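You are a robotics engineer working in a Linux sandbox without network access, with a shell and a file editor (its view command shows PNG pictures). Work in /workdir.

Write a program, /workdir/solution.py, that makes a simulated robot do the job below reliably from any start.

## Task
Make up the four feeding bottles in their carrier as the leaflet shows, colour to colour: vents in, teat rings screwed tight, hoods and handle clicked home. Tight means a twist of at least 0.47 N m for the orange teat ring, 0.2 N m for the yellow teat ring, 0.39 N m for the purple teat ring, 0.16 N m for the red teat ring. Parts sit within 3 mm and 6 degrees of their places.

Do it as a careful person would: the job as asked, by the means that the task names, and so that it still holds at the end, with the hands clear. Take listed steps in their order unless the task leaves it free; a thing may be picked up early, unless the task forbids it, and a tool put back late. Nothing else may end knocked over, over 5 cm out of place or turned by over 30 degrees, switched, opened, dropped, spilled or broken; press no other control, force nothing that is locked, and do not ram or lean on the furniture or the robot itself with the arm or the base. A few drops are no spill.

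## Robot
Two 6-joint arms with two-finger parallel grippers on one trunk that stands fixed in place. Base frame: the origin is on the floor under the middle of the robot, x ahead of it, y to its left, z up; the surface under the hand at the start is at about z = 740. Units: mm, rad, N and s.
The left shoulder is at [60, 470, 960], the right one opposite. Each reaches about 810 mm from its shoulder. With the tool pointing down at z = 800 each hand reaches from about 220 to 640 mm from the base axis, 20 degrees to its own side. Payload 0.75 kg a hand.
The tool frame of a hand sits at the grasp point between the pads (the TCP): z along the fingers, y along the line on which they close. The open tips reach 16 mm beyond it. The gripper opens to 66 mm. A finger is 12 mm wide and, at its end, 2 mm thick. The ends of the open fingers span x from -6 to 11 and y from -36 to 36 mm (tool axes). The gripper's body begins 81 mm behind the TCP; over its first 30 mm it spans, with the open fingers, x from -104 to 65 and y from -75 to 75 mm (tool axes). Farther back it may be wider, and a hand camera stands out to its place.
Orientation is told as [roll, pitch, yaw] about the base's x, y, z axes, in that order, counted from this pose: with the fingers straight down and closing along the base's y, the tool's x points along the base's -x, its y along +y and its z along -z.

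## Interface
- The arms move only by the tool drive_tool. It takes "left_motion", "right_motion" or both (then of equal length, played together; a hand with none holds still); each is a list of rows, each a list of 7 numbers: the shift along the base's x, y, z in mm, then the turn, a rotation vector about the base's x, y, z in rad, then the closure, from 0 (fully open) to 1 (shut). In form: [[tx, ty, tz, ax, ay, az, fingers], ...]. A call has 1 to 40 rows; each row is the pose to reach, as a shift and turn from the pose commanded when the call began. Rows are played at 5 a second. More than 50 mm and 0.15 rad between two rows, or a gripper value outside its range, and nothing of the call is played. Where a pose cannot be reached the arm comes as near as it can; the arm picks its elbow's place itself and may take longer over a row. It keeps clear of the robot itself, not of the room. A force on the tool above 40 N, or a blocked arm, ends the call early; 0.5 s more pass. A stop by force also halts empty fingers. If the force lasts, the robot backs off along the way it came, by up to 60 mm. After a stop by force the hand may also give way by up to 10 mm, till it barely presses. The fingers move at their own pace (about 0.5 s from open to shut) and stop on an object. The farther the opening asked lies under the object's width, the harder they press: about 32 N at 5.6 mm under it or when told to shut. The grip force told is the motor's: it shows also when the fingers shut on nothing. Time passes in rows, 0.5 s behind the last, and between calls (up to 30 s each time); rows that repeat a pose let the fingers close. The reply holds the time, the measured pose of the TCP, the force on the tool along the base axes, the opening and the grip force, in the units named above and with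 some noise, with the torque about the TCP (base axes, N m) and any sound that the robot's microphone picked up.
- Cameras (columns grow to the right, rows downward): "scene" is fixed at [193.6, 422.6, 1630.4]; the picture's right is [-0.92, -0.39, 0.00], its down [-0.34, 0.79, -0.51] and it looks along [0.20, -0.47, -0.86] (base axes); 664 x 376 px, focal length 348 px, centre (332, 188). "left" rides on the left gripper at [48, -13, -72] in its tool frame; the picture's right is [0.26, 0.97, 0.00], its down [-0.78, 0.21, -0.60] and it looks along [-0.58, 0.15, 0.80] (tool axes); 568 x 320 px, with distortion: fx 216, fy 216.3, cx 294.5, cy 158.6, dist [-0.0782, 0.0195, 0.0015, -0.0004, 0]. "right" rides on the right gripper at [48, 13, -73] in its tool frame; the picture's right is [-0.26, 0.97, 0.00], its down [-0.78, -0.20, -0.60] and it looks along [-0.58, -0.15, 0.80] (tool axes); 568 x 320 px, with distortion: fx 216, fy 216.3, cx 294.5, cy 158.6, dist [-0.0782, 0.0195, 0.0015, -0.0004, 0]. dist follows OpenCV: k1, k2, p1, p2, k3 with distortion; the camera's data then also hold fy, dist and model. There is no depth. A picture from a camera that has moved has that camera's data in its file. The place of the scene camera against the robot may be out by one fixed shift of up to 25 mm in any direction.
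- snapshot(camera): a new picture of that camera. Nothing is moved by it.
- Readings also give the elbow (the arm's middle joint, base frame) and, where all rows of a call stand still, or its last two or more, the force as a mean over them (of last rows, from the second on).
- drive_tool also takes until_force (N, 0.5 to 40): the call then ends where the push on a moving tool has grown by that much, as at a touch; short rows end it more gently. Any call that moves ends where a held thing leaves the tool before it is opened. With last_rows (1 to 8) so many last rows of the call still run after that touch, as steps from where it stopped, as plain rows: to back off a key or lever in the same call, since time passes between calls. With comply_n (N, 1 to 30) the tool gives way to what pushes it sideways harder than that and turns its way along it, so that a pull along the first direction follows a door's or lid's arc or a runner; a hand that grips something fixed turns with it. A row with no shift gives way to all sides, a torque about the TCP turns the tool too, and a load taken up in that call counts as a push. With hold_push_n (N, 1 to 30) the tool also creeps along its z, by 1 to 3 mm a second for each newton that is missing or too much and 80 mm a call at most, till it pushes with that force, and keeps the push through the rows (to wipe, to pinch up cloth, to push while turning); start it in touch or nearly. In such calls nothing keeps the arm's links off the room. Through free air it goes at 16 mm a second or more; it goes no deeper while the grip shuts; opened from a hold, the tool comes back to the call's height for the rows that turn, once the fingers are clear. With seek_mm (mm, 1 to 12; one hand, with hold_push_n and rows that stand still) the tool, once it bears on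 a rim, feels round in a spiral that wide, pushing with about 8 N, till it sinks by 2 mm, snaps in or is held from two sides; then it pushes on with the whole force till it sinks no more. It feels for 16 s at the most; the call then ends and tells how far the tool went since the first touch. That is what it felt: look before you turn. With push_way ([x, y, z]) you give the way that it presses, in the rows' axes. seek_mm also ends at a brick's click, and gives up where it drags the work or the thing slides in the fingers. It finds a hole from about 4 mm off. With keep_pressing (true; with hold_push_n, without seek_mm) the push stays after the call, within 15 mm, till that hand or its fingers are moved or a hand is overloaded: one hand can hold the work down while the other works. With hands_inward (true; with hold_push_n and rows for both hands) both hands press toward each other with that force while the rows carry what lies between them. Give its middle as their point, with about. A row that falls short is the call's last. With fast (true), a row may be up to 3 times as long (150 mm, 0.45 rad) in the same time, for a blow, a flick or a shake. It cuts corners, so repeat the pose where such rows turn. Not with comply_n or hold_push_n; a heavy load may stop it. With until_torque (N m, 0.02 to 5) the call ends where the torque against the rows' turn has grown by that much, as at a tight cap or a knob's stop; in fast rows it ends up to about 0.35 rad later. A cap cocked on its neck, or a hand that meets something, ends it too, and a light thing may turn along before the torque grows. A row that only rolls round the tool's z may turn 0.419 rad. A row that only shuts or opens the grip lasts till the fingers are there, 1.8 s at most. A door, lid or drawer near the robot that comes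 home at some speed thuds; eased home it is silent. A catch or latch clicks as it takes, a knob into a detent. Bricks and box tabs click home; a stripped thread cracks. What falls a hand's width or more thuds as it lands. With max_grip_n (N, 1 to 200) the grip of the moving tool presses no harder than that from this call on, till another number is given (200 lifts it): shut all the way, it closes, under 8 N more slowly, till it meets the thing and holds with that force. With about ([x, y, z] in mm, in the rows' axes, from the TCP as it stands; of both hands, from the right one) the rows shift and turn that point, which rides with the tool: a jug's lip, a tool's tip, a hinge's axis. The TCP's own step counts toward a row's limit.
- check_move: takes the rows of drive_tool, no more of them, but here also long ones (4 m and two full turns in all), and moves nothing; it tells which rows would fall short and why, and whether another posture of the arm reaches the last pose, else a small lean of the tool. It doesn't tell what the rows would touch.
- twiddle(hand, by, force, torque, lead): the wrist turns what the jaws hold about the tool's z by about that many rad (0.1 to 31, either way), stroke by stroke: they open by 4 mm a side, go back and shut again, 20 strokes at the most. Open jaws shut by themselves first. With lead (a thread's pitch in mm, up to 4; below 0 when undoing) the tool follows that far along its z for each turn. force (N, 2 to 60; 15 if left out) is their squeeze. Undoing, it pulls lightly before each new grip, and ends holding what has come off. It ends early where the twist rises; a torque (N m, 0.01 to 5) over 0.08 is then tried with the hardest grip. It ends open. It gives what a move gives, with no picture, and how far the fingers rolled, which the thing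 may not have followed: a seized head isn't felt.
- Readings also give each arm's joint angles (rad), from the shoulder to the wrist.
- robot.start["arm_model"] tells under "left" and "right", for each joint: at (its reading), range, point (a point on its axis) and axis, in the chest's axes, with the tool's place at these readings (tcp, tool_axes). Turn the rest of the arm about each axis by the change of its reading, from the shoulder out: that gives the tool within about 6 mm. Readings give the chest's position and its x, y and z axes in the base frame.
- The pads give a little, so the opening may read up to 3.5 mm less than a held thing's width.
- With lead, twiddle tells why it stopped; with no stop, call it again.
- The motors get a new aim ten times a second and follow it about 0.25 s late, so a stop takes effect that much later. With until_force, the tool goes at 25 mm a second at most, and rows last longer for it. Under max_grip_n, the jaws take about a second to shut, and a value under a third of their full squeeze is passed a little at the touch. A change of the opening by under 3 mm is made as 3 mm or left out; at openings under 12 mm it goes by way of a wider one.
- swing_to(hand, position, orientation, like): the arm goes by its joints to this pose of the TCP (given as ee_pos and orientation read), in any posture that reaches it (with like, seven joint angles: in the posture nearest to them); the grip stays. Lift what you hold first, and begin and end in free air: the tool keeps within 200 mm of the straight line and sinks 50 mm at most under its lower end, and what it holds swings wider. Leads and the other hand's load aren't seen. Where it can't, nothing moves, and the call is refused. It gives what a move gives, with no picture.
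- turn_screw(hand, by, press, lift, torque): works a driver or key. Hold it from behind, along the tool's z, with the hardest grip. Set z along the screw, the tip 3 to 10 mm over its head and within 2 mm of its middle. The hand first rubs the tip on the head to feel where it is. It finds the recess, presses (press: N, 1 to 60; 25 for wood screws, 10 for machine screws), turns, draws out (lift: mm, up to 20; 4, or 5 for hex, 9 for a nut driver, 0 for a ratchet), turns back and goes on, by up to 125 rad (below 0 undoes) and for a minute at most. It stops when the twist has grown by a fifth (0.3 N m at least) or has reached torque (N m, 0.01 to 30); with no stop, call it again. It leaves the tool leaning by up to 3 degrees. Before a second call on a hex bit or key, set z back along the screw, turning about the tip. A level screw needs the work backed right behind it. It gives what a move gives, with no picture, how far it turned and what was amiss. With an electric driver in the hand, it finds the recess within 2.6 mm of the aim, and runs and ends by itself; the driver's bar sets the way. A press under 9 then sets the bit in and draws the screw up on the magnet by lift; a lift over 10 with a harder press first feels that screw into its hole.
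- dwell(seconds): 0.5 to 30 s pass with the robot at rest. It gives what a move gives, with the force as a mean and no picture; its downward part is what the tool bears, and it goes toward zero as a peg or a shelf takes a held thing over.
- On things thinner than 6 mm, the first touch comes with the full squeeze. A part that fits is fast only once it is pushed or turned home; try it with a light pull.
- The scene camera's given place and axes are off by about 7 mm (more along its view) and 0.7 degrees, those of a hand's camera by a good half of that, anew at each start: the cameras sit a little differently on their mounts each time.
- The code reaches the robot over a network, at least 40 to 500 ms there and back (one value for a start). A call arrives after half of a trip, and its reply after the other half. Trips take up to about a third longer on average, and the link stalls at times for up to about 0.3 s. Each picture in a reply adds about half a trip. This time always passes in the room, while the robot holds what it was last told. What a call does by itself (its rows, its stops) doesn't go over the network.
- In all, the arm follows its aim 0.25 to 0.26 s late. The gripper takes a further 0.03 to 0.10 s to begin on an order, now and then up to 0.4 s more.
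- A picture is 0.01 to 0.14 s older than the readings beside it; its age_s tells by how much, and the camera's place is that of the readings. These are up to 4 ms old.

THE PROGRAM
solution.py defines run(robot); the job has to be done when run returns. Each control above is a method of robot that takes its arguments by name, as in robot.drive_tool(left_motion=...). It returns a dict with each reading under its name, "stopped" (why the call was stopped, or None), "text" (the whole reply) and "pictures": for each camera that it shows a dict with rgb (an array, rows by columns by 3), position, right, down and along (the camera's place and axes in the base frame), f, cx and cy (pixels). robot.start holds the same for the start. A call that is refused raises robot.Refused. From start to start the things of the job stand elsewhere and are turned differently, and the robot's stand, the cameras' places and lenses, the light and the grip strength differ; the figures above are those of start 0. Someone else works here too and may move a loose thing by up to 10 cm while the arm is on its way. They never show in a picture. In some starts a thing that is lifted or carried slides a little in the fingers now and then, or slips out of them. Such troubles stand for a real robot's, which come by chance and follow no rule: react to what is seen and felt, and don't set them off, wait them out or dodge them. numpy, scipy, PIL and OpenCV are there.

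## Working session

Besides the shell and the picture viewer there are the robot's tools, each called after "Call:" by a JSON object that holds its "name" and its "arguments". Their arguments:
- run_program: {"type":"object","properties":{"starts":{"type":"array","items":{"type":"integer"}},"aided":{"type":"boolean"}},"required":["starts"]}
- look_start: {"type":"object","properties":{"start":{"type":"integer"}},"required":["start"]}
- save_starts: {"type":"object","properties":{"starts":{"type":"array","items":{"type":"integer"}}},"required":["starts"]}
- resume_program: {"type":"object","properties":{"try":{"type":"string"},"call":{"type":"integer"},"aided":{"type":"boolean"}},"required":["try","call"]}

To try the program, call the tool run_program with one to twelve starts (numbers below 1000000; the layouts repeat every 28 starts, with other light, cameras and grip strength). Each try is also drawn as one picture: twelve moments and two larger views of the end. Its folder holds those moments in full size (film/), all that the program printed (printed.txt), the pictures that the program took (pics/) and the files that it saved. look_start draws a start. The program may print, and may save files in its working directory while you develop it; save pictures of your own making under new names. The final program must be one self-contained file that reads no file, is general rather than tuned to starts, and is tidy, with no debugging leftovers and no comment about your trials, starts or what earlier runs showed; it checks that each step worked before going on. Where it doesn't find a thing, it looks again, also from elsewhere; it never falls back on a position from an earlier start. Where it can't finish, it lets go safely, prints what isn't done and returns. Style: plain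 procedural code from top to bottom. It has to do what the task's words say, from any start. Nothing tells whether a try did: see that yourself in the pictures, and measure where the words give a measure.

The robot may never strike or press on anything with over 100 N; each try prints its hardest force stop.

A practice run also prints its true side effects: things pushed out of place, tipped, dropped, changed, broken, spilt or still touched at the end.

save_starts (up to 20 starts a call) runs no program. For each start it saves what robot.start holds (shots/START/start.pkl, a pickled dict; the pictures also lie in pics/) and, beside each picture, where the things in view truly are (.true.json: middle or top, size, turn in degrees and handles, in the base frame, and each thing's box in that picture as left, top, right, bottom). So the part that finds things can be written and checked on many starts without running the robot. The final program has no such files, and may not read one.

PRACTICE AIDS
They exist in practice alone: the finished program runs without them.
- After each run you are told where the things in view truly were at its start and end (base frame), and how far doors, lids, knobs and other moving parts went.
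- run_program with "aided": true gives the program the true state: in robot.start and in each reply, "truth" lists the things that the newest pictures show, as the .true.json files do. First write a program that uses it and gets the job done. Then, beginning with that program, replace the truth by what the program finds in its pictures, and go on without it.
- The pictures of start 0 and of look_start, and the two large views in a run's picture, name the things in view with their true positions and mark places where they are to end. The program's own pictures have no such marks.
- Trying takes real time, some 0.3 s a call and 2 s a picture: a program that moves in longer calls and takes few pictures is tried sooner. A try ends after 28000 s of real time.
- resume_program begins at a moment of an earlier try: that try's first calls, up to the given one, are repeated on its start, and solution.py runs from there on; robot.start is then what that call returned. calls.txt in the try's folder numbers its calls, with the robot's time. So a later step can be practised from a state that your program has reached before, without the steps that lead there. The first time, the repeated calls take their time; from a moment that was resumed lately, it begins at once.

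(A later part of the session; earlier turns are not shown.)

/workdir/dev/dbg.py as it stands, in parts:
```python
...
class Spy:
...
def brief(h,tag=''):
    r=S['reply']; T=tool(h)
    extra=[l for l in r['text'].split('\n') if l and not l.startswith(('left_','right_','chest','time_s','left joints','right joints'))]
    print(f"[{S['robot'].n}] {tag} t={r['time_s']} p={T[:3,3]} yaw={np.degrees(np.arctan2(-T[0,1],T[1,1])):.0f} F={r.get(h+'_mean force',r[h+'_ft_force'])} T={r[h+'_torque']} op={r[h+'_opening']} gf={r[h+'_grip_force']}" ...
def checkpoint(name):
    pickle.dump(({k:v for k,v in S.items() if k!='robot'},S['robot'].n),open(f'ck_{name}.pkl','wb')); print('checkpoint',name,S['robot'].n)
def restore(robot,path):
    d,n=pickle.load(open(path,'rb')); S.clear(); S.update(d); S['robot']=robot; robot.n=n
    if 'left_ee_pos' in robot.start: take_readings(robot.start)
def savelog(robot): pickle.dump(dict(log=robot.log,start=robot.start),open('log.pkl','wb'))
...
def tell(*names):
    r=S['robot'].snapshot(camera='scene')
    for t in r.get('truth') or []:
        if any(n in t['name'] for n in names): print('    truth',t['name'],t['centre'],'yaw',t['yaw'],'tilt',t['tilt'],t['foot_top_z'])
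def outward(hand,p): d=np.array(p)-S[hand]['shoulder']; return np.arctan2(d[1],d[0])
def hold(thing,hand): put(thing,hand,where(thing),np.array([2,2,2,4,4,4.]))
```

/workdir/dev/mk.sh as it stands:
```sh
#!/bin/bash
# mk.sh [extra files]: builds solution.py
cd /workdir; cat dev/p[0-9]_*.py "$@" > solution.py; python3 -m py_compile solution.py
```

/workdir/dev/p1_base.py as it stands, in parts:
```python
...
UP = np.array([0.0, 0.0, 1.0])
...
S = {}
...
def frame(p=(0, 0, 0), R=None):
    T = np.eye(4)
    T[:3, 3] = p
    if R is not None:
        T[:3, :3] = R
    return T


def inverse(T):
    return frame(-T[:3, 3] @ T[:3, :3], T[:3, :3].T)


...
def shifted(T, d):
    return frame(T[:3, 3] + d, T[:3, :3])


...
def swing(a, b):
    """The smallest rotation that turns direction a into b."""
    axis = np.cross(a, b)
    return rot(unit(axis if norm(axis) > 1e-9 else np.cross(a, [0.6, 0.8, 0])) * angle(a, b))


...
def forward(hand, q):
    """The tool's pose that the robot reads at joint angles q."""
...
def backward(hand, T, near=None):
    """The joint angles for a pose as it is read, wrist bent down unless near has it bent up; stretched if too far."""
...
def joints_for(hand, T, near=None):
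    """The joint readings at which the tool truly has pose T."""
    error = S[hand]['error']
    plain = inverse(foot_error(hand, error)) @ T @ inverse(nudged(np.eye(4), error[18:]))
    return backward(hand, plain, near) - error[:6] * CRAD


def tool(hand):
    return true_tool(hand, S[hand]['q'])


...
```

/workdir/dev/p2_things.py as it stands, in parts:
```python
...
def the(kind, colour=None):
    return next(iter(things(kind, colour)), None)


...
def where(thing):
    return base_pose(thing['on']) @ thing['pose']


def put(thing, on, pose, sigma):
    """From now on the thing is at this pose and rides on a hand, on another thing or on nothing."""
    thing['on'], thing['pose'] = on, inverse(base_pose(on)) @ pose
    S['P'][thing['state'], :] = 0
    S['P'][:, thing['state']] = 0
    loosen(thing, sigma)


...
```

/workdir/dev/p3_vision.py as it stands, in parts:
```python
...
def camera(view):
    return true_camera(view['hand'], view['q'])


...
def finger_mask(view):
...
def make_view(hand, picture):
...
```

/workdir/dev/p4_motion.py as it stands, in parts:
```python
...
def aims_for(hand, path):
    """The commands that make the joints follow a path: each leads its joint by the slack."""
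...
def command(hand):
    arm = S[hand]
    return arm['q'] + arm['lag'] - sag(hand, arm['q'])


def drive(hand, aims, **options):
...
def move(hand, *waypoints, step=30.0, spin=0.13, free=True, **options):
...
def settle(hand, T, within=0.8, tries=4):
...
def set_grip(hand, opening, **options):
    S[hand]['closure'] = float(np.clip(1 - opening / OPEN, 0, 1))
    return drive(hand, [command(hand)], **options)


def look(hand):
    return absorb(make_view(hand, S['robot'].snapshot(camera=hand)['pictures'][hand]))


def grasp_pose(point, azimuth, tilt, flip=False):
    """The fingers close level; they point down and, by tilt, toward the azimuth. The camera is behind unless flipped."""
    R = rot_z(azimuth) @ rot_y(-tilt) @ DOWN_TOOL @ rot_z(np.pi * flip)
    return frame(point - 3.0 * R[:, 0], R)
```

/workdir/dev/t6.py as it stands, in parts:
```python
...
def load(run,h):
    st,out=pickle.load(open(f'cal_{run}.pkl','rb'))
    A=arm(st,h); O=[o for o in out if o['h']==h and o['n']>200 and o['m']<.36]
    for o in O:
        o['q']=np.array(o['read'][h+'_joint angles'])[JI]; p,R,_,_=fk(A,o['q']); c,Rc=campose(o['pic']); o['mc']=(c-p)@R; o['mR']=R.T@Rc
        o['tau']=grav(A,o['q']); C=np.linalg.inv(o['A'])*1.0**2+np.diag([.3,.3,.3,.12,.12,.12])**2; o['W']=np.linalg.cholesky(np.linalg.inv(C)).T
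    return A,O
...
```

View /workdir/start0/pics/000_scene.png

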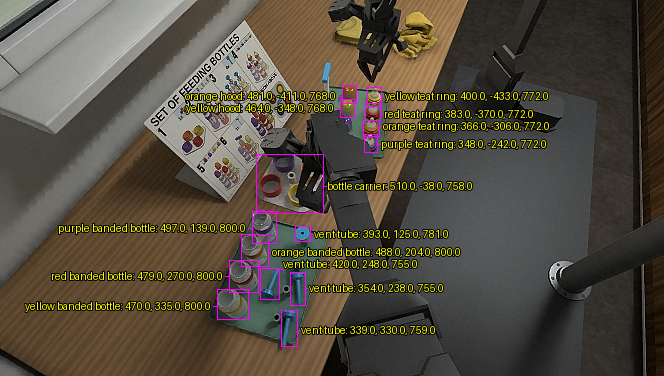

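```bash
cd /workdir; cat dev/x4.py dev/x5.py dev/x6.py; ls runs/013_start25 runs/009_start25; python3 - <<'E'
import json
d=json.load(open('/workdir/shots/25/pics/000_scene.true.json')) if True else None
print(type(d))
for t in (d if isinstance(d,list) else d.get('things',d)): print(t)
E
```

```text
def run(robot):
    robot=Spy(robot); begin(robot); rng=np.random.default_rng(0); out=[]
    for h,sg in(('left',1),('right',-1)):
      cmd=read_pose(robot.start,h); qc=S[h]['q']
      def go(qs):
        nonlocal cmd,qc
        rows=[[*map(float,twist(cmd,forward(h,q))*[1,1,1,CRAD,CRAD,CRAD]),0.] for q in qs]; q0=S[h]['q']; t0=S['reply']['time_s']
        r=drive(h,rows); cmd=forward(h,qs[-1]); out.append(dict(h=h,qs=qs,qc0=qc,q0=q0,q=S[h]['q'],qr=np.array(r[h+'_joint angles'])[JOINTS],dt=r['time_s']-t0,F=r.get(h+'_mean force',r[h+'_ft_force']),T=r[h+'_torque'],stop=r['stopped'])); qc=qs[-1]
      for P,tilt in (([330,sg*300,1000],0),([420,sg*100,1000],0.4),([400,sg*250,960],0)):
        q0=joints_for(h,grasp_pose(np.array(P,float),outward(h,P),tilt),qc)
        go([qc+(q0-qc)*k/14 for k in range(1,15)])
        for k in range(4):
            s=rng.choice([-1,1],6) if k%2==0 else -s
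            q=q0+s*.04; go([qc+(q-qc)*j/4 for j in(1,2,3,4)])
            if k<2:
                for n in(1,5,15): go([q]*n)
        for k in range(14):
            q=S[h]['q']+rng.uniform(-1,1,6)*[.02,.04,.04,.02,.02,.02]*(1 if k%2 else .6); q=q+(q0-q)*.1
            go([qc+(q-qc)/2]+[q]*[1,2,3][k%3])
      q0=joints_for(h,grasp_pose(np.array([330,sg*330,1020.]),0,0),qc); go([qc+(q0-qc)*k/14 for k in range(1,15)])
    pickle.dump(out,open('id.pkl','wb'))
def truthline(*names):
    for t in S['robot'].truth:
        if any(n in t['name'] for n in names): print('    truth',t['name'],t['centre'],'yaw',t['yaw'],'tilt',t['tilt'])
def run(robot):
    robot=Spy(robot); restore(robot,'/workdir/runs/009_start25/ck_ring.pkl')
    try:
        L,R='left','right'; b=the('bottle','purple'); r=the('ring','purple'); v=the('vent')
        S[R]['lag']=np.array([-4,-17,2,2,2,6])/1000; S[L]['lag']=np.zeros(6)
        move(R,shifted(tool(R),UP*25))
        G=grasp_pose(where(b)[:3,3]+UP*58,-1.1,1.4)
        move(L,shifted(G,-G[:3,2]*70+UP*20),shifted(G,-G[:3,2]*70)); look(L); print(where(b)[:3,3],where(r)[:3,3],where(r)[:3,2]*57)
        G=grasp_pose(where(b)[:3,3]+UP*58,-1.1,1.4)
        settle(L,shifted(G,-G[:3,2]*40),1.5); move(L,G,step=15); settle(L,G); set_grip(L,0); brief(L,'holds'); look(L); look(R); tell('purple b','purple t','carrier')
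        print(where(b)[:3,3],where(r)[:3,3],where(r)[:3,2]*57,r['pose'])
        B=where(r); want=frame(where(b)[:3,3]+UP*121,swing(B[:3,2],where(b)[:3,2])@B[:3,:3]); T=want@inverse(r['pose']); settle(R,T,.6,5); look(L); tell('purple b','purple t'); checkpoint('above')
        for k in (5,10,14,18):
            move(R,shifted(T,-UP*k),step=3); brief(R,'down %.1f'%(where(r)[2,3]-where(b)[2,3]))
            if S['reply']['right_ft_force'][2]>4.5: break
        look(L); tell('purple b','purple t'); checkpoint('on')
        for k in range(7):
            drive(R,[command(R)+np.array([0,0,0,0,0,.2*j]) for j in(1,2)]); brief(R,'turn %.1f q5 %.2f'%(where(r)[2,3]-where(b)[2,3],S[R]['q'][5]))
        look(L); tell('purple b','purple t'); checkpoint('turned')
    finally: savelog(robot)
def roll(h,by,step=.35,dz=0):
    n=int(np.ceil(abs(by)/step)); c=command(h); T=forward(h,c)
    return drive(h,[backward(h,frame(T[:3,3]-UP*dz*j/n,T[:3,:3]@rot_z(by*j/n)),c) for j in range(1,n+1)])
def run(robot):
    robot=Spy(robot); restore(robot,'/workdir/runs/010_start25/ck_turned.pkl')
    try:
        L,R='left','right'; b=the('bottle','purple'); r=the('ring','purple'); v=the('vent')
        for stroke in range(3):
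            set_grip(R,62); tell('purple t')
            p=np.array([t['centre'] for t in robot.truth if 'purple t' in t['name']][0],float)
            T=tool(R); move(R,frame(p-UP*8,swing(T[:3,2],-UP)@T[:3,:3])); roll(R,-2.6-S[R]['q'][5]); T=tool(R)
            settle(R,frame(p-UP*8,swing(T[:3,2],-UP)@T[:3,:3]),1.,2); set_grip(R,0); brief(R,'shut')
            for k in range(10):
                roll(R,.5,.25,.3); rp=S['reply']; print('q5 %.2f lag %.3f z %.1f'%(S[R]['q'][5],S[R]['lag'][5],tool(R)[2,3]),rp['right_torque'],rp['left_torque'],rp['right_ft_force'],rp['stopped'] or '')
                if S[R]['lag'][5]>.03 or abs(rp['right_torque'][2])>.3: break
            else: continue
            break
        tell('purple t','purple b'); checkpoint('snug')
        for k in range(7):
            roll(R,.08); brief(R,'q5 %.3f lag %.3f L %s'%(S[R]['q'][5],S[R]['lag'][5],S['reply']['left_torque']))
            if k%3==0: tell('purple t','purple b')
        checkpoint('tight')
    finally: savelog(robot)
runs/009_start25:
calls.txt
ck_bottle.pkl
ck_down.pkl
ck_over.pkl
ck_ring.pkl
ck_vent.pkl
film
film.png
log.pkl
pics
printed.txt
solution.py

runs/013_start25:
calls.txt
ck_snug.pkl
ck_tight.pkl
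film
film.png
log.pkl
pics
printed.txt
solution.py
<class 'dict'>
{'name': 'bottle carrier', 'centre': [428.0, -18.0, 758.0], 'size': [176.0, 176.0, 36.0], 'yaw': -82.0, 'tilt': 0, 'foot_top_z': [740.0, 776.0], 'box': [299, 150, 385, 216]}
{'name': 'orange banded bottle', 'centre': [481.0, 211.0, 800.0], 'size': [52.0, 50.0, 112.0], 'yaw': -97.0, 'tilt': 0, 'foot_top_z': [744.0, 856.0], 'box': [342, 85, 362, 130]}
{'name': 'vent tube', 'centre': [413.0, 363.0, 755.0], 'size': [36.0, 36.0, 74.0], 'yaw': 44.0, 'tilt': 80, 'foot_top_z': [728.0, 782.0], 'box': [311, 90, 335, 102]}
{'name': 'yellow banded bottle', 'centre': [498.0, 342.0, 800.0], 'size': [52.0, 50.0, 112.0], 'yaw': -97.0, 'tilt': 0, 'foot_top_z': [744.0, 856.0], 'box': [343, 61, 361, 102]}
{'name': 'vent tube', 'centre': [404.0, 318.0, 755.0], 'size': [36.0, 36.0, 74.0], 'yaw': -90.0, 'tilt': 79, 'foot_top_z': [724.0, 787.0], 'box': [306, 93, 333, 107]}
{'name': 'purple banded bottle', 'centre': [473.0, 146.0, 800.0], 'size': [52.0, 50.0, 112.0], 'yaw': -97.0, 'tilt': 0, 'foot_top_z': [744.0, 856.0], 'box': [341, 98, 363, 145]}
{'name': 'vent tube', 'centre': [337.0, 211.0, 755.0], 'size': [36.0, 36.0, 74.0], 'yaw': 165.0, 'tilt': 80, 'foot_top_z': [724.0, 786.0], 'box': [292, 110, 304, 136]}
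{'name': 'red banded bottle', 'centre': [489.0, 277.0, 800.0], 'size': [52.0, 50.0, 112.0], 'yaw': -97.0, 'tilt': 0, 'foot_top_z': [744.0, 856.0], 'box': [342, 73, 362, 116]}
{'name': 'vent tube', 'centre': [368.0, 159.0, 781.0], 'size': [36.0, 36.0, 74.0], 'yaw': 83.0, 'tilt': 0, 'foot_top_z': [744.0, 818.0], 'box': [302, 111, 316, 128]}
{'name': 'orange teat ring', 'centre': [345.0, -269.0, 772.0], 'size': [49.0, 48.0, 57.0], 'yaw': 90.0, 'tilt': 0, 'foot_top_z': [744.0, 801.0], 'box': [296, 257, 323, 289]}
{'name': 'orange hood', 'centre': [428.0, -401.0, 768.0], 'size': [49.0, 48.0, 48.0], 'yaw': 90.0, 'tilt': 0, 'foot_top_z': [744.0, 792.0], 'box': [351, 318, 381, 356]}
{'name': 'yellow teat ring', 'centre': [344.0, -401.0, 772.0], 'size': [49.0, 48.0, 57.0], 'yaw': 90.0, 'tilt': 0, 'foot_top_z': [744.0, 801.0], 'box': [299, 326, 329, 361]}
{'name': 'yellow hood', 'centre': [428.0, -335.0, 768.0], 'size': [49.0, 48.0, 48.0], 'yaw': 90.0, 'tilt': 0, 'foot_top_z': [744.0, 792.0], 'box': [346, 283, 375, 318]}
{'name': 'purple teat ring', 'centre': [345.0, -203.0, 772.0], 'size': [49.0, 48.0, 57.0], 'yaw': 90.0, 'tilt': 0, 'foot_top_z': [744.0, 801.0], 'box': [295, 229, 321, 259]}
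{'name': 'purple hood', 'centre': [429.0, -269.0, 768.0], 'size': [49.0, 48.0, 48.0], 'yaw': 90.0, 'tilt': 0, 'foot_top_z': [744.0, 792.0], 'box': [342, 252, 369, 284]}
{'name': 'red teat ring', 'centre': [344.0, -335.0, 772.0], 'size': [49.0, 48.0, 57.0], 'yaw': 90.0, 'tilt': 0, 'foot_top_z': [744.0, 801.0], 'box': [297, 289, 326, 322]}
```

```bash
cd /workdir; cat > dev/x7.py <<'E'
def run(robot):
    robot=Spy(robot); restore(robot,'/workdir/runs/013_start25/ck_tight.pkl')
    try:
        L,R='left','right'; b=the('bottle','purple'); r=the('ring','purple'); h=the('hood','purple')
        set_grip(R,66); put(r,b,where(b)@frame((0,0,99)),np.array([1,1,1,1,1,100.]))
        move(R,shifted(tool(R),UP*90)); set_grip(L,66); G=tool(L); move(L,shifted(G,-G[:3,2]*70+UP*30)); look(L)
        print('q',S[R]['q'],where(b)[:3,3],where(r)[:3,3])
        q0=S[R]['q']; p=where(h)[:3,3]; q1=joints_for(R,grasp_pose(p+UP*230,np.pi/2,0)); print(q1)
        drive(R,aims_for(R,[q0+(q1-q0)*k/32 for k in range(1,33)])); look(R)
        settle(R,grasp_pose(where(h)[:3,3]+UP*90,np.pi/2,0),2); look(R); tell('hood','handle')
        G=grasp_pose(where(h)[:3,3]+UP*24,np.pi/2,0); move(R,G,step=15); settle(R,G); set_grip(R,0); brief(R,'hood'); hold(h,R)
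        move(R,shifted(tool(R),UP*200)); look(R); print(h['pose'])
        want=grasp_pose(where(b)[:3,3]+UP*(24+170),outward(R,where(b)[:3,3]),0.0); move(R,shifted(want,UP*20)); look(R); look(L)
        H=where(h); T=frame(where(b)[:3,3]+UP*165,swing(H[:3,2],UP)@H[:3,:3])@inverse(h['pose']); settle(R,T); look(L)
        H=where(h); T=frame(where(b)[:3,3]+UP*130,swing(H[:3,2],UP)@H[:3,:3])@inverse(h['pose']); move(R,T,step=10); settle(R,T); look(L); tell('purple'); checkpoint('hoodover')
        c=command(R); C=forward(R,c)
        for k in range(4,70,4):
            drive(R,[backward(R,shifted(C,-UP*k),c)]*2); brief(R,'down %d %.1f'%(k,where(h)[2,3]-where(b)[2,3]))
            if k%12==0: tell('purple h')
            if S['reply']['right_ft_force'][2]>24 or 'click' in S['reply']['text']: break
        look(L); tell('purple'); checkpoint('hoodon')
    finally: savelog(robot)
E
dev/mk.sh dev/dbg.py dev/x7.py; tail -3 runs/013_start25/calls.txt
```

```text
163 197.8 s drive_tool
164 198.8 s drive_tool
165 199.0 s snapshot
```

Call:
{"name": "resume_program", "arguments": {"try": "013_start25", "call": 165, "aided": true}}

```text
start 25: the program ran to its end; ended at 274 s after 60 calls; force stops 6, the hardest at 45 N; side effects: none; picture: runs/014_start25/film.png
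truly, at the start (base frame, mm): bottle carrier middle [428.0, -18.0, 758.0], turned -82.0 degrees; orange banded bottle middle [481.0, 211.0, 800.0], turned -97.0 degrees; vent tube middle [413.0, 363.0, 755.0], turned 44.0 degrees; yellow banded bottle middle [498.0, 342.0, 800.0], turned -97.0 degrees; vent tube middle [404.0, 318.0, 755.0], turned -90.0 degrees; purple banded bottle middle [473.0, 146.0, 800.0], turned -97.0 degrees; vent tube middle [337.0, 211.0, 755.0], turned 165.0 degrees; red banded bottle middle [489.0, 277.0, 800.0], turned -97.0 degrees; vent tube middle [368.0, 159.0, 781.0], turned 83.0 degrees; orange teat ring middle [345.0, -269.0, 772.0], turned 90.0 degrees; orange hood middle [428.0, -401.0, 768.0], turned 90.0 degrees; yellow teat ring middle [344.0, -401.0, 772.0], turned 90.0 degrees; yellow hood middle [428.0, -335.0, 768.0], turned 90.0 degrees; purple teat ring middle [345.0, -203.0, 772.0], turned 90.0 degrees; purple hood middle [429.0, -269.0, 768.0], turned 90.0 degrees; red teat ring middle [344.0, -335.0, 772.0], turned 90.0 degrees
truly, at the end (base frame, mm): bottle carrier middle [430.0, -15.0, 758.0], turned -84.0 degrees; orange banded bottle middle [481.0, 211.0, 800.0], turned -97.0 degrees; vent tube middle [413.0, 363.0, 755.0], turned 44.0 degrees; yellow banded bottle middle [498.0, 342.0, 800.0], turned -97.0 degrees; vent tube middle [404.0, 318.0, 755.0], turned -90.0 degrees; purple banded bottle middle [379.0, 25.0, 802.0], turned -95.0 degrees; vent tube middle [337.0, 211.0, 755.0], turned 165.0 degrees; vent tube middle [380.0, 26.0, 825.0], turned 67.0 degrees; orange teat ring middle [371.0, -269.0, 772.0], turned 93.0 degrees; orange hood middle [458.0, -397.0, 768.0], turned 92.0 degrees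; yellow teat ring middle [375.0, -400.0, 772.0], turned 92.0 degrees; yellow hood middle [456.0, -331.0, 768.0], turned 92.0 degrees; purple teat ring middle [379.0, 25.0, 874.0], turned -41.0 degrees; purple hood middle [453.0, -265.0, 768.0], turned 92.0 degrees; red teat ring middle [373.0, -334.0, 772.0], turned 92.0 degrees; red hood middle [450.0, -199.0, 768.0], turned 92.0 degrees
90.0 t=257.6 p=[416.   -4.7 943.6] yaw=58 F=[6.4, 11.2, 0.3] T=[-0.09, 0.03, 0.05] op=0.0 gf=25.9  stops so far: 6, the hardest at 45 N
[208] down 24 85.4 t=258.7 p=[415.8  -5.6 939. ] yaw=58 F=[6.8, 11.2, 1.3] T=[-0.06, 0.02, 0.03] op=0.0 gf=25.5  stops so far: 6, the hardest at 45 N
    truth purple hood [453.0, -265.0, 768.0] yaw 92.0 tilt 0 [744.0, 792.0]
[210] down 28 82.5 t=260.3 p=[416.4  -5.2 936.2] yaw=58 F=[7.5, 9.9, 1.3] T=[-0.1, -0.01, 0.03] op=0.0 gf=25.7  stops so far: 6, the hardest at 45 N
[211] down 32 77.9 t=261.5 p=[416.3  -5.  931.6] yaw=58 F=[7.6, 11.0, 0.8] T=[-0.07, -0.01, 0.04] op=0.0 gf=25.7  stops so far: 6, the hardest at 45 N
[212] down 36 73.7 t=262.6 p=[416.6  -5.3 927.5] yaw=58 F=[6.9, 10.6, 1.4] T=[-0.08, 0.01, 0.05] op=0.0 gf=25.9  stops so far: 6, the hardest at 45 N
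    truth purple hood [453.0, -265.0, 768.0] yaw 92.0 tilt 0 [744.0, 792.0]
[214] down 40 69.1 t=264.2 p=[416.2  -5.6 922.8] yaw=58 F=[7.3, 11.1, 0.9] T=[-0.1, 0.03, 0.04] op=0.0 gf=25.8  stops so far: 6, the hardest at 45 N
[215] down 44 66.7 t=265.4 p=[416.3  -5.9 920.5] yaw=58 F=[3.9, 5.3, 0.3] T=[-0.03, -0.01, 0.05] op=0.0 gf=25.7  stops so far: 6, the hardest at 45 N
[216] down 48 62.4 t=266.5 p=[416.4  -5.6 916.2] yaw=58 F=[6.3, 9.8, 0.5] T=[-0.1, -0.01, 0.03] op=0.0 gf=25.4  stops so far: 6, the hardest at 45 N
    truth purple hood [453.0, -265.0, 768.0] yaw 92.0 tilt 0 [744.0, 792.0]
[218] down 52 58.3 t=268.1 p=[416.3  -5.5 912.1] yaw=58 F=[6.4, 10.2, 0.3] T=[-0.12, 0.02, 0.05] op=0.0 gf=25.9  stops so far: 6, the hardest at 45 N
[219] down 56 54.0 t=269.2 p=[416.   -6.1 907.8] yaw=58 F=[6.5, 10.7, 0.8] T=[-0.08, 0.02, 0.06] op=0.0 gf=25.3  stops so far: 6, the hardest at 45 N
[220] down 60 49.7 t=270.4 p=[416.   -6.5 903.4] yaw=58 F=[7.0, 10.3, -0.2] T=[-0.13, 0.0, 0.08] op=0.0 gf=26.1  stops so far: 6, the hardest at 45 N
    truth purple hood [453.0, -265.0, 768.0] yaw 92.0 tilt 0 [744.0, 792.0]
[222] down 64 47.5 t=271.9 p=[416.   -6.4 901.3] yaw=58 F=[5.9, 8.9, -0.1] T=[-0.07, 0.01, 0.07] op=0.0 gf=25.7  stops so far: 6, the hardest at 45 N
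[223] down 68 41.8 t=273.1 p=[415.8  -6.7 895.5] yaw=58 F=[7.8, 10.0, 0.0] T=[-0.06, 0.05, 0.06] op=0.0 gf=25.5  stops so far: 6, the hardest at 45 N
    truth purple banded bottle [379.0, 25.0, 802.0] yaw -95.0 tilt 0 [746.0, 858.0]
    truth purple teat ring [379.0, 25.0, 874.0] yaw -41.0 tilt 0 [845.0, 902.0]
    truth purple hood [453.0, -265.0, 768.0] yaw 92.0 tilt 0 [744.0, 792.0]
checkpoint hoodon 225
```

```bash
cd /workdir; head -c 3500 runs/014_start25/printed.txt; python3 - <<'E'
import pickle
L=pickle.load(open('/workdir/runs/014_start25/log.pkl','rb'))['log']
for n,name,k,r in L[:28]:
    if name=='drive_tool': print(n,list(k),len(list(k.values())[0]),r['right_ee_pos'],r['right_joint angles'],r['stopped'])
E
```

```text
q [ 1.   1.   0.2  0.   1.8 -0.5] [378.2  19.2 745.5] [378.7  18.9 844.5]
[ 0.5  0.2  1.6  0.   1.3 -1.1]
     settle [   0.4   -0.8 -139.7   -0.1    1.    -0.7] -> [-12.8  -7.2 -24.8  -3.3   7.6  -1.3]
     settle [-12.8  -7.2 -24.8  -3.3   7.6  -1.3] -> [-11.6  -7.1 -24.8  -2.6   7.   -1.2]
     settle [-11.6  -7.1 -24.8  -2.6   7.   -1.2] -> [-11.   -8.  -24.6  -2.6   6.8  -1.2]
     settle [-11.   -8.  -24.6  -2.6   6.8  -1.2] -> [-11.3  -8.7 -25.4  -3.1   7.   -1.7]
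    truth orange hood [428.0, -401.0, 768.0] yaw 90.0 tilt 0 [744.0, 792.0]
    truth yellow hood [429.0, -335.0, 768.0] yaw 90.0 tilt 0 [744.0, 792.0]
    truth purple hood [429.0, -269.0, 768.0] yaw 90.0 tilt 0 [744.0, 792.0]
     settle [-27.5 -17.5 -87.8  -7.1  15.4  -1.9] -> [-35.4 -22.1 -86.   -9.1  18.9  -2.9]
     settle [-35.4 -22.1 -86.   -9.1  18.9  -2.9] -> [-38.3 -24.1 -85.4  -9.7  20.3  -3.1]
     settle [-38.3 -24.1 -85.4  -9.7  20.3  -3.1] -> [-40.7 -25.3 -84.9  -9.8  21.1  -3.7]
     settle [-40.7 -25.3 -84.9  -9.8  21.1  -3.7] -> [-41.7 -26.2 -84.6 -10.1  21.8  -3.9]
[184] hood t=229.0 p=[ 471.2 -240.4  853. ] yaw=92 F=[0.03, -0.51, 2.64] T=[0.0, -0.09, -0.14] op=0.0 gf=26.2  stops so far: 6, the hardest at 45 N
[[-1.  -0.1 -0.1 36.8]
 [-0.1  1.  -0.2 66.8]
 [ 0.1 -0.2 -1.  93.3]
 [ 0.   0.   0.   1. ]]
     settle [ 59.9   9.2  66.6  -3.8 -24.   -0. ] -> [20.5 31.5 16.9  0.2 -1.   0.1]
     settle [20.5 31.5 16.9  0.2 -1.   0.1] -> [20.6 33.5 27.7  3.3 -2.4  0.6]
     settle [20.6 33.5 27.7  3.3 -2.4  0.6] -> [21.3 32.9 26.7  3.4 -2.4 -0.3]
     settle [21.3 32.9 26.7  3.4 -2.4 -0.3] -> [20.8 31.7 23.   1.9 -1.3 -0.6]
     settle [18.1 23.6 26.2  4.2 -3.9  0.1] -> [16.7 24.3 25.7  4.5 -3.   0.4]
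     settle [16.7 24.3 25.7  4.5 -3.   0.4] -> [16.4 25.4 26.2  5.1 -3.2  0. ]
     settle [16.4 25.4 26.2  5.1 -3.2  0. ] -> [16.  23.4 24.6  3.8 -3.  -0.2]
     settle [16.  23.4 24.6  3.8 -3.  -0.2] -> [14.9 23.8 21.6  3.2 -2.2  0.2]
    truth purple banded bottle [379.0, 25.0, 802.0] yaw -95.0 tilt 0 [746.0, 858.0]
    truth purple teat ring [379.0, 25.0, 874.0] yaw -41.0 tilt 0 [845.0, 902.0]
    truth purple hood [453.0, -265.0, 768.0] yaw 92.0 tilt 0 [744.0, 792.0]
checkpoint hoodover 201
[202] down 4 107.1 t=252.4 p=[415.6  -4.2 960.8] yaw=58 F=[4.3, 6.2, 0.0] T=[-0.07, 0.02, 0.02] op=0.0 gf=25.7  stops so far: 6, the hardest at 45 N
[203] down 8 102.0 t=253.6 p=[416.1  -4.  955.6] yaw=58 F=[6.4, 8.4, 0.1] T=[-0.13, 0.02, 0.04] op=0.0 gf=25.9  stops so far: 6, the hardest at 45 N
[204] down 12 98.5 t=254.7 p=[416.1  -4.4 952.2] yaw=58 F=[5.4, 7.8, 1.0] T=[-0.11, 0.0, 0.06] op=0.0 gf=25.7  stops so far: 6, the hardest at 45 N
    truth purple hood [453.0, -265.0, 768.0] yaw 92.0 tilt 0 [744.0, 792.0]
[206] down 16 93.9 t=256.3 p=[416.2  -4.3 947.5] yaw=58 F=[6.6, 9.6, 0.9] T=[-0.12, 0.02, 0.05] op=0.0 gf=25.4  stops so far: 6, the hardest at 45 N
[207] down 20 90.0 t=257.6 p=[416.   -4.7 943.6] yaw=58 F=[6.4, 11.2, 0.3] T=[-0.09, 0.03, 0.05] op=0.0 gf=25.9  stops so far: 6, the hardest at 45 N
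[208] down 24 85.4 t=258.7 p=[415.8  -5.6 939. ] yaw=58 F=[6.8, 11.2, 1.3] T=[-0.06, 0.02, 0.03] op=0.0 gf=25.5  stops so far: 6, the hardest at 45 N
    truth purple hood [453.0, -265.0, 768.0] yaw 92.0 tilt 0 [744.0, 792.0]
[210] down 28 82.5 t=260.3 p=[416.4  -5.2 936.2] yaw=58 F=[7.5, 9.9, 1.3] T=[-0.1, -0.01, 0.03] op=0.0 gf=25.7  stops so far: 6, the hardest at 45 N
[211] down 32 77.9 t=261.5 p=[416.3  -5.  931.6] yaw=58 F=[7.6, 11.0, 0.8] T=[-0.07, -0.01, 0166 ['right_motion'] 1 [380.4, 26.9, 865.2] [0.991, 1.028, 0.0, 0.539, 0.021, 1.557, -0.529] None
167 ['right_motion'] 4 [373.8, 15.9, 952.3] [0.991, 1.033, 0.0, 0.236, 0.019, 1.854, -0.534] None
168 ['left_motion'] 1 [374.1, 15.8, 953.5] [0.991, 1.031, 0.0, 0.234, 0.019, 1.855, -0.534] None
169 ['left_motion'] 4 [374.3, 15.7, 954.0] [0.99, 1.03, 0.0, 0.234, 0.019, 1.855, -0.534] None
171 ['right_motion'] 32 [427.2, -264.1, 974.5] [0.499, 0.222, 0.0, 1.569, 0.026, 1.332, -1.127] None
173 ['right_motion'] 6 [440.7, -258.6, 859.9] [0.499, 0.367, 0.0, 1.768, 0.021, 0.915, -1.133] None
174 ['right_motion'] 2 [439.4, -258.7, 859.9] [0.501, 0.367, 0.0, 1.765, 0.021, 0.925, -1.127] None
175 ['right_motion'] 2 [438.8, -257.8, 859.7] [0.503, 0.368, 0.0, 1.765, 0.021, 0.925, -1.127] None
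176 ['right_motion'] 2 [439.2, -257.1, 860.5] [0.504, 0.367, 0.0, 1.763, 0.023, 0.923, -1.131] stopped in row 2 (right hand): the force on the tool passed its limit at 40 N (the readings are from after the stop); the commanded pose is now the measured one
179 ['right_motion'] 8 [456.5, -248.6, 856.5] [0.504, 0.38, 0.0, 1.766, 0.014, 0.815, -1.126] stopped in row 6 (right hand): the force on the tool passed its limit at 45 N (the readings are from after the stop); the commanded pose is now the measured one
180 ['right_motion'] 5 [464.5, -244.3, 854.9] [0.504, 0.389, 0.0, 1.765, 0.016, 0.766, -1.138] stopped in row 4 (right hand): the force on the tool passed its limit at 44 N (the readings are from after the stop); the commanded pose is now the measured one
181 ['right_motion'] 5 [467.4, -242.4, 854.3] [0.506, 0.393, 0.0, 1.763, 0.014, 0.75, -1.136] stopped in row 4 (right hand): the force on the tool passed its limit at 44 N (the readings are from after the stop); the commanded pose is now the measured one
182 ['right_motion'] 5 [469.9, -241.3, 853.8] [0.506, 0.398, 0.0, 1.759, 0.01, 0.74, -1.14] stopped in row 4 (right hand): the force on the tool passed its limit at 44 N (the readings are from after the stop); the commanded pose is now the measured one
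183 ['right_motion'] 5 [470.9, -240.4, 853.5] [0.506, 0.4, 0.0, 1.759, 0.009, 0.733, -1.14] stopped in row 4 (right hand): the force on the tool passed its limit at 44 N (the readings are from after the stop); the commanded pose is now the measured one
184 ['right_motion'] 1 [472.0, -240.9, 853.8] [0.506, 0.4, 0.0, 1.759, 0.003, 0.728, -1.134] None
185 ['right_motion'] 8 [469.8, -240.9, 1051.1] [0.506, 0.211, 0.0, 1.346, 0.01, 1.339, -1.154] None
187 ['right_motion'] 11 [369.4, 13.4, 953.4] [0.993, 0.96, 0.0, 0.375, 0.026, 1.796, -0.061] None
190 ['right_motion'] 5 [410.1, -8.8, 1001.6] [0.986, 0.92, 0.0, 0.304, -0.195, 1.806, -0.133] None
191 ['right_motion'] 3 [410.0, -10.9, 990.6] [0.986, 0.953, 0.0, 0.278, -0.202, 1.834, -0.138] None
192 ['right_motion'] 3 [409.4, -10.2, 991.7] [0.988, 0.97, 0.0, 0.236, -0.206, 1.855, -0.15] None
193 ['right_motion'] 3 [409.7, -9.0, 995.4] [0.99, 0.918, 0.0, 0.328, -0.202, 1.799, -0.138] None
```

View /workdir/runs/014_start25/film.png

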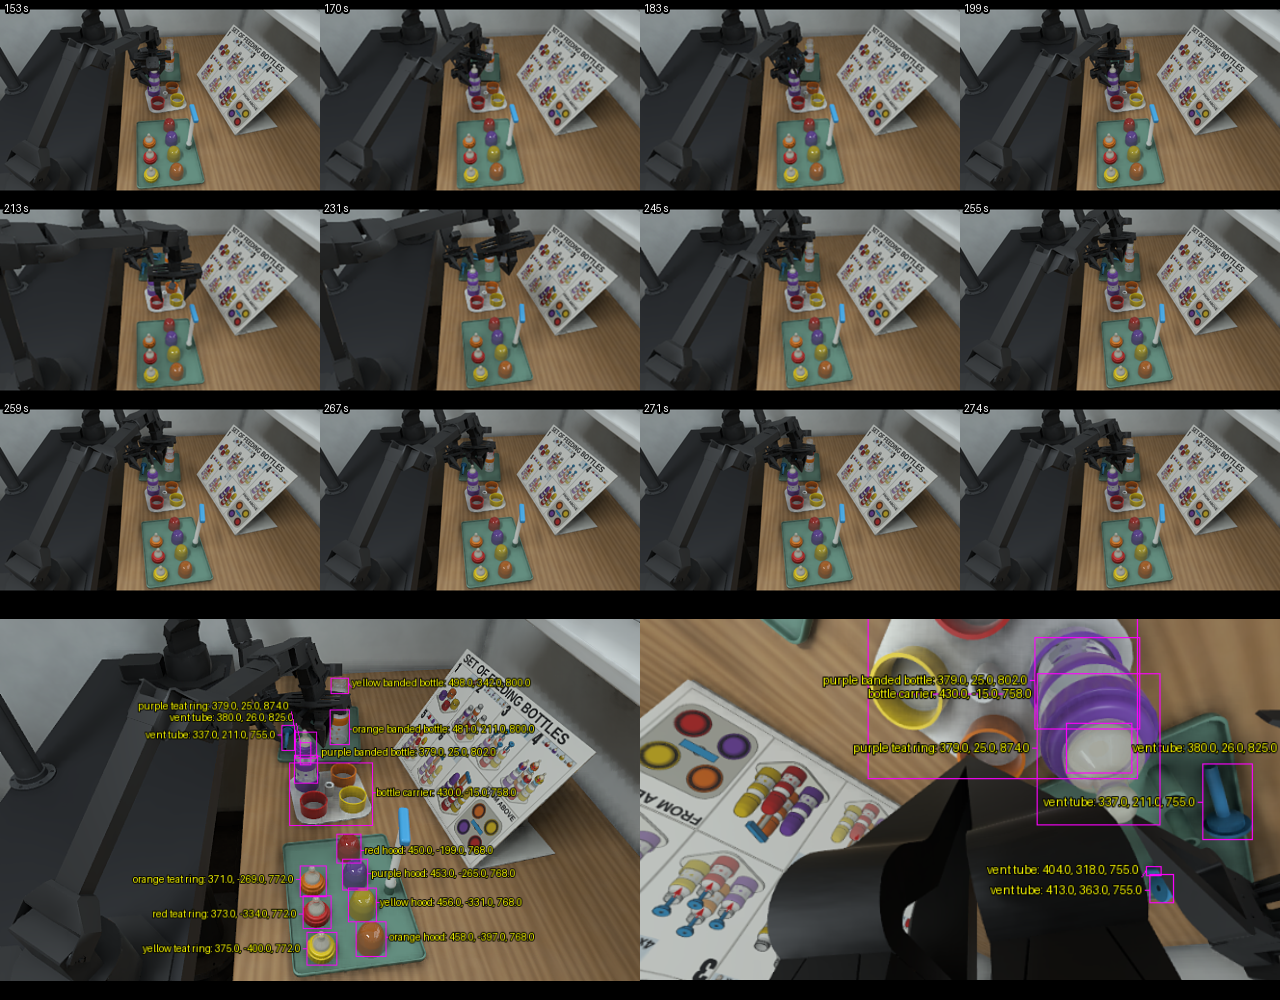

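```bash
cd /workdir; cat > dev/x8.py <<'E'
def jmove(h,T,near=None):
    q0=S[h]['q']; q1=joints_for(h,T,near); n=int(np.abs(q1-q0).sum()/.11)+2; print(h,q1*10,n)
    p=[q0+(q1-q0)*k/n for k in range(1,n+1)]
    for k in range(0,n,40): drive(h,aims_for(h,p[k:k+40]))
def run(robot):
    robot=Spy(robot); restore(robot,'/workdir/runs/013_start25/ck_tight.pkl'); out=[]
    try:
        L,R='left','right'
        set_grip(R,66); move(R,shifted(tool(R),UP*80)); set_grip(L,66); G=tool(L); move(L,shifted(G,-G[:3,2]*70+UP*30),shifted(G,-G[:3,2]*70+UP*200))
        jmove(L,grasp_pose(np.array([310,230,1150.]),-1.2,-.15))
        G=grasp_pose(np.array([440,70,1030.]),1.0,1.45); jmove(R,G)
        for op in (66,46):
            set_grip(R,op)
            for a in (np.linspace(-2.9,2.9,16) if op==66 else np.linspace(2.7,-2.7,7)):
                q0=S[R]['q']; q1=q0.copy(); q1[5]=a; n=int(abs(a-q0[5])/.35)+1
                c=command(R); drive(R,[np.r_[c[:5],c[5]+(a-c[5])*k/n] for k in list(range(1,n+1))+[n]])
                v=make_view(L,robot.snapshot(camera=L)['pictures'][L]); out.append(dict(view={k:v[k] for k in('f','fy','cx','cy','dist','image')},mask=finger_mask(v),C=camera(v),T=tool(R),op=S[R]['opening'],q=S[R]['q']))
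        pickle.dump(out,open('carve.pkl','wb'))
    finally: pass
E
dev/mk.sh dev/dbg.py dev/x8.py
```

```text
(no output)
```

Call:
{"name": "resume_program", "arguments": {"try": "013_start25", "call": 165, "aided": true}}

```text
start 25: the program crashed; ended at 211 s after 6 calls; force stops 0; side effects: none; picture: runs/015_start25/film.png
truly, at the start (base frame, mm): bottle carrier middle [428.0, -18.0, 758.0], turned -82.0 degrees; orange banded bottle middle [481.0, 211.0, 800.0], turned -97.0 degrees; vent tube middle [413.0, 363.0, 755.0], turned 44.0 degrees; yellow banded bottle middle [498.0, 342.0, 800.0], turned -97.0 degrees; vent tube middle [404.0, 318.0, 755.0], turned -90.0 degrees; purple banded bottle middle [473.0, 146.0, 800.0], turned -97.0 degrees; vent tube middle [337.0, 211.0, 755.0], turned 165.0 degrees; red banded bottle middle [489.0, 277.0, 800.0], turned -97.0 degrees; vent tube middle [368.0, 159.0, 781.0], turned 83.0 degrees; orange teat ring middle [345.0, -269.0, 772.0], turned 90.0 degrees; orange hood middle [428.0, -401.0, 768.0], turned 90.0 degrees; yellow teat ring middle [344.0, -401.0, 772.0], turned 90.0 degrees; yellow hood middle [428.0, -335.0, 768.0], turned 90.0 degrees; purple teat ring middle [345.0, -203.0, 772.0], turned 90.0 degrees; purple hood middle [429.0, -269.0, 768.0], turned 90.0 degrees; red teat ring middle [344.0, -335.0, 772.0], turned 90.0 degrees
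truly, at the end (base frame, mm): bottle carrier middle [430.0, -15.0, 758.0], turned -84.0 degrees; orange banded bottle middle [481.0, 211.0, 800.0], turned -97.0 degrees; vent tube middle [413.0, 363.0, 755.0], turned 44.0 degrees; yellow banded bottle middle [498.0, 342.0, 800.0], turned -97.0 degrees; vent tube middle [404.0, 318.0, 755.0], turned -90.0 degrees; purple banded bottle middle [379.0, 25.0, 802.0], turned -95.0 degrees; vent tube middle [337.0, 211.0, 755.0], turned 165.0 degrees; red banded bottle middle [489.0, 276.0, 800.0], turned -97.0 degrees; vent tube middle [380.0, 26.0, 825.0], turned 67.0 degrees; orange teat ring middle [345.0, -269.0, 772.0], turned 90.0 degrees; orange hood middle [428.0, -401.0, 768.0], turned 90.0 degrees; yellow teat ring middle [344.0, -401.0, 772.0], turned 90.0 degrees; yellow hood middle [428.0, -335.0, 768.0], turned 90.0 degrees; purple teat ring middle [379.0, 25.0, 874.0], turned -41.0 degrees; purple hood middle [429.0, -269.0, 768.0], turned 90.0 degrees; red teat ring middle [344.0, -335.0, 772.0], turned 90.0 degrees
left [ 8.2  1.4 11.1 -1.2 20.6 -4.7] 70
Traceback (most recent call last):
  File "solution.py", line 875, in run
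    jmove(L,grasp_pose(np.array([310,230,1150.]),-1.2,-.15))
    ~~~~~^^^^^^^^^^^^^^^^^^^^^^^^^^^^^^^^^^^^^^^^^^^^^^^^^^^
  File "solution.py", line 869, in jmove
    for k in range(0,n,40): drive(h,aims_for(h,p[k:k+40]))
                            ~~~~~^^^^^^^^^^^^^^^^^^^^^^^^^
  File "solution.py", line 782, in drive
    reply = take_readings(S['robot'].drive_tool(**{hand + '_motion': rows}, **options))
                          ~~~~~~~~~~~~~~~~~~~~~^^^^^^^^^^^^^^^^^^^^^^^^^^^^^^^^^^^^^^^
  File "solution.py", line 836, in f
    r=getattr(s.r,name)(**k); s.n+=1
Refused: row 1 steps farther than a row can; nothing moved
```

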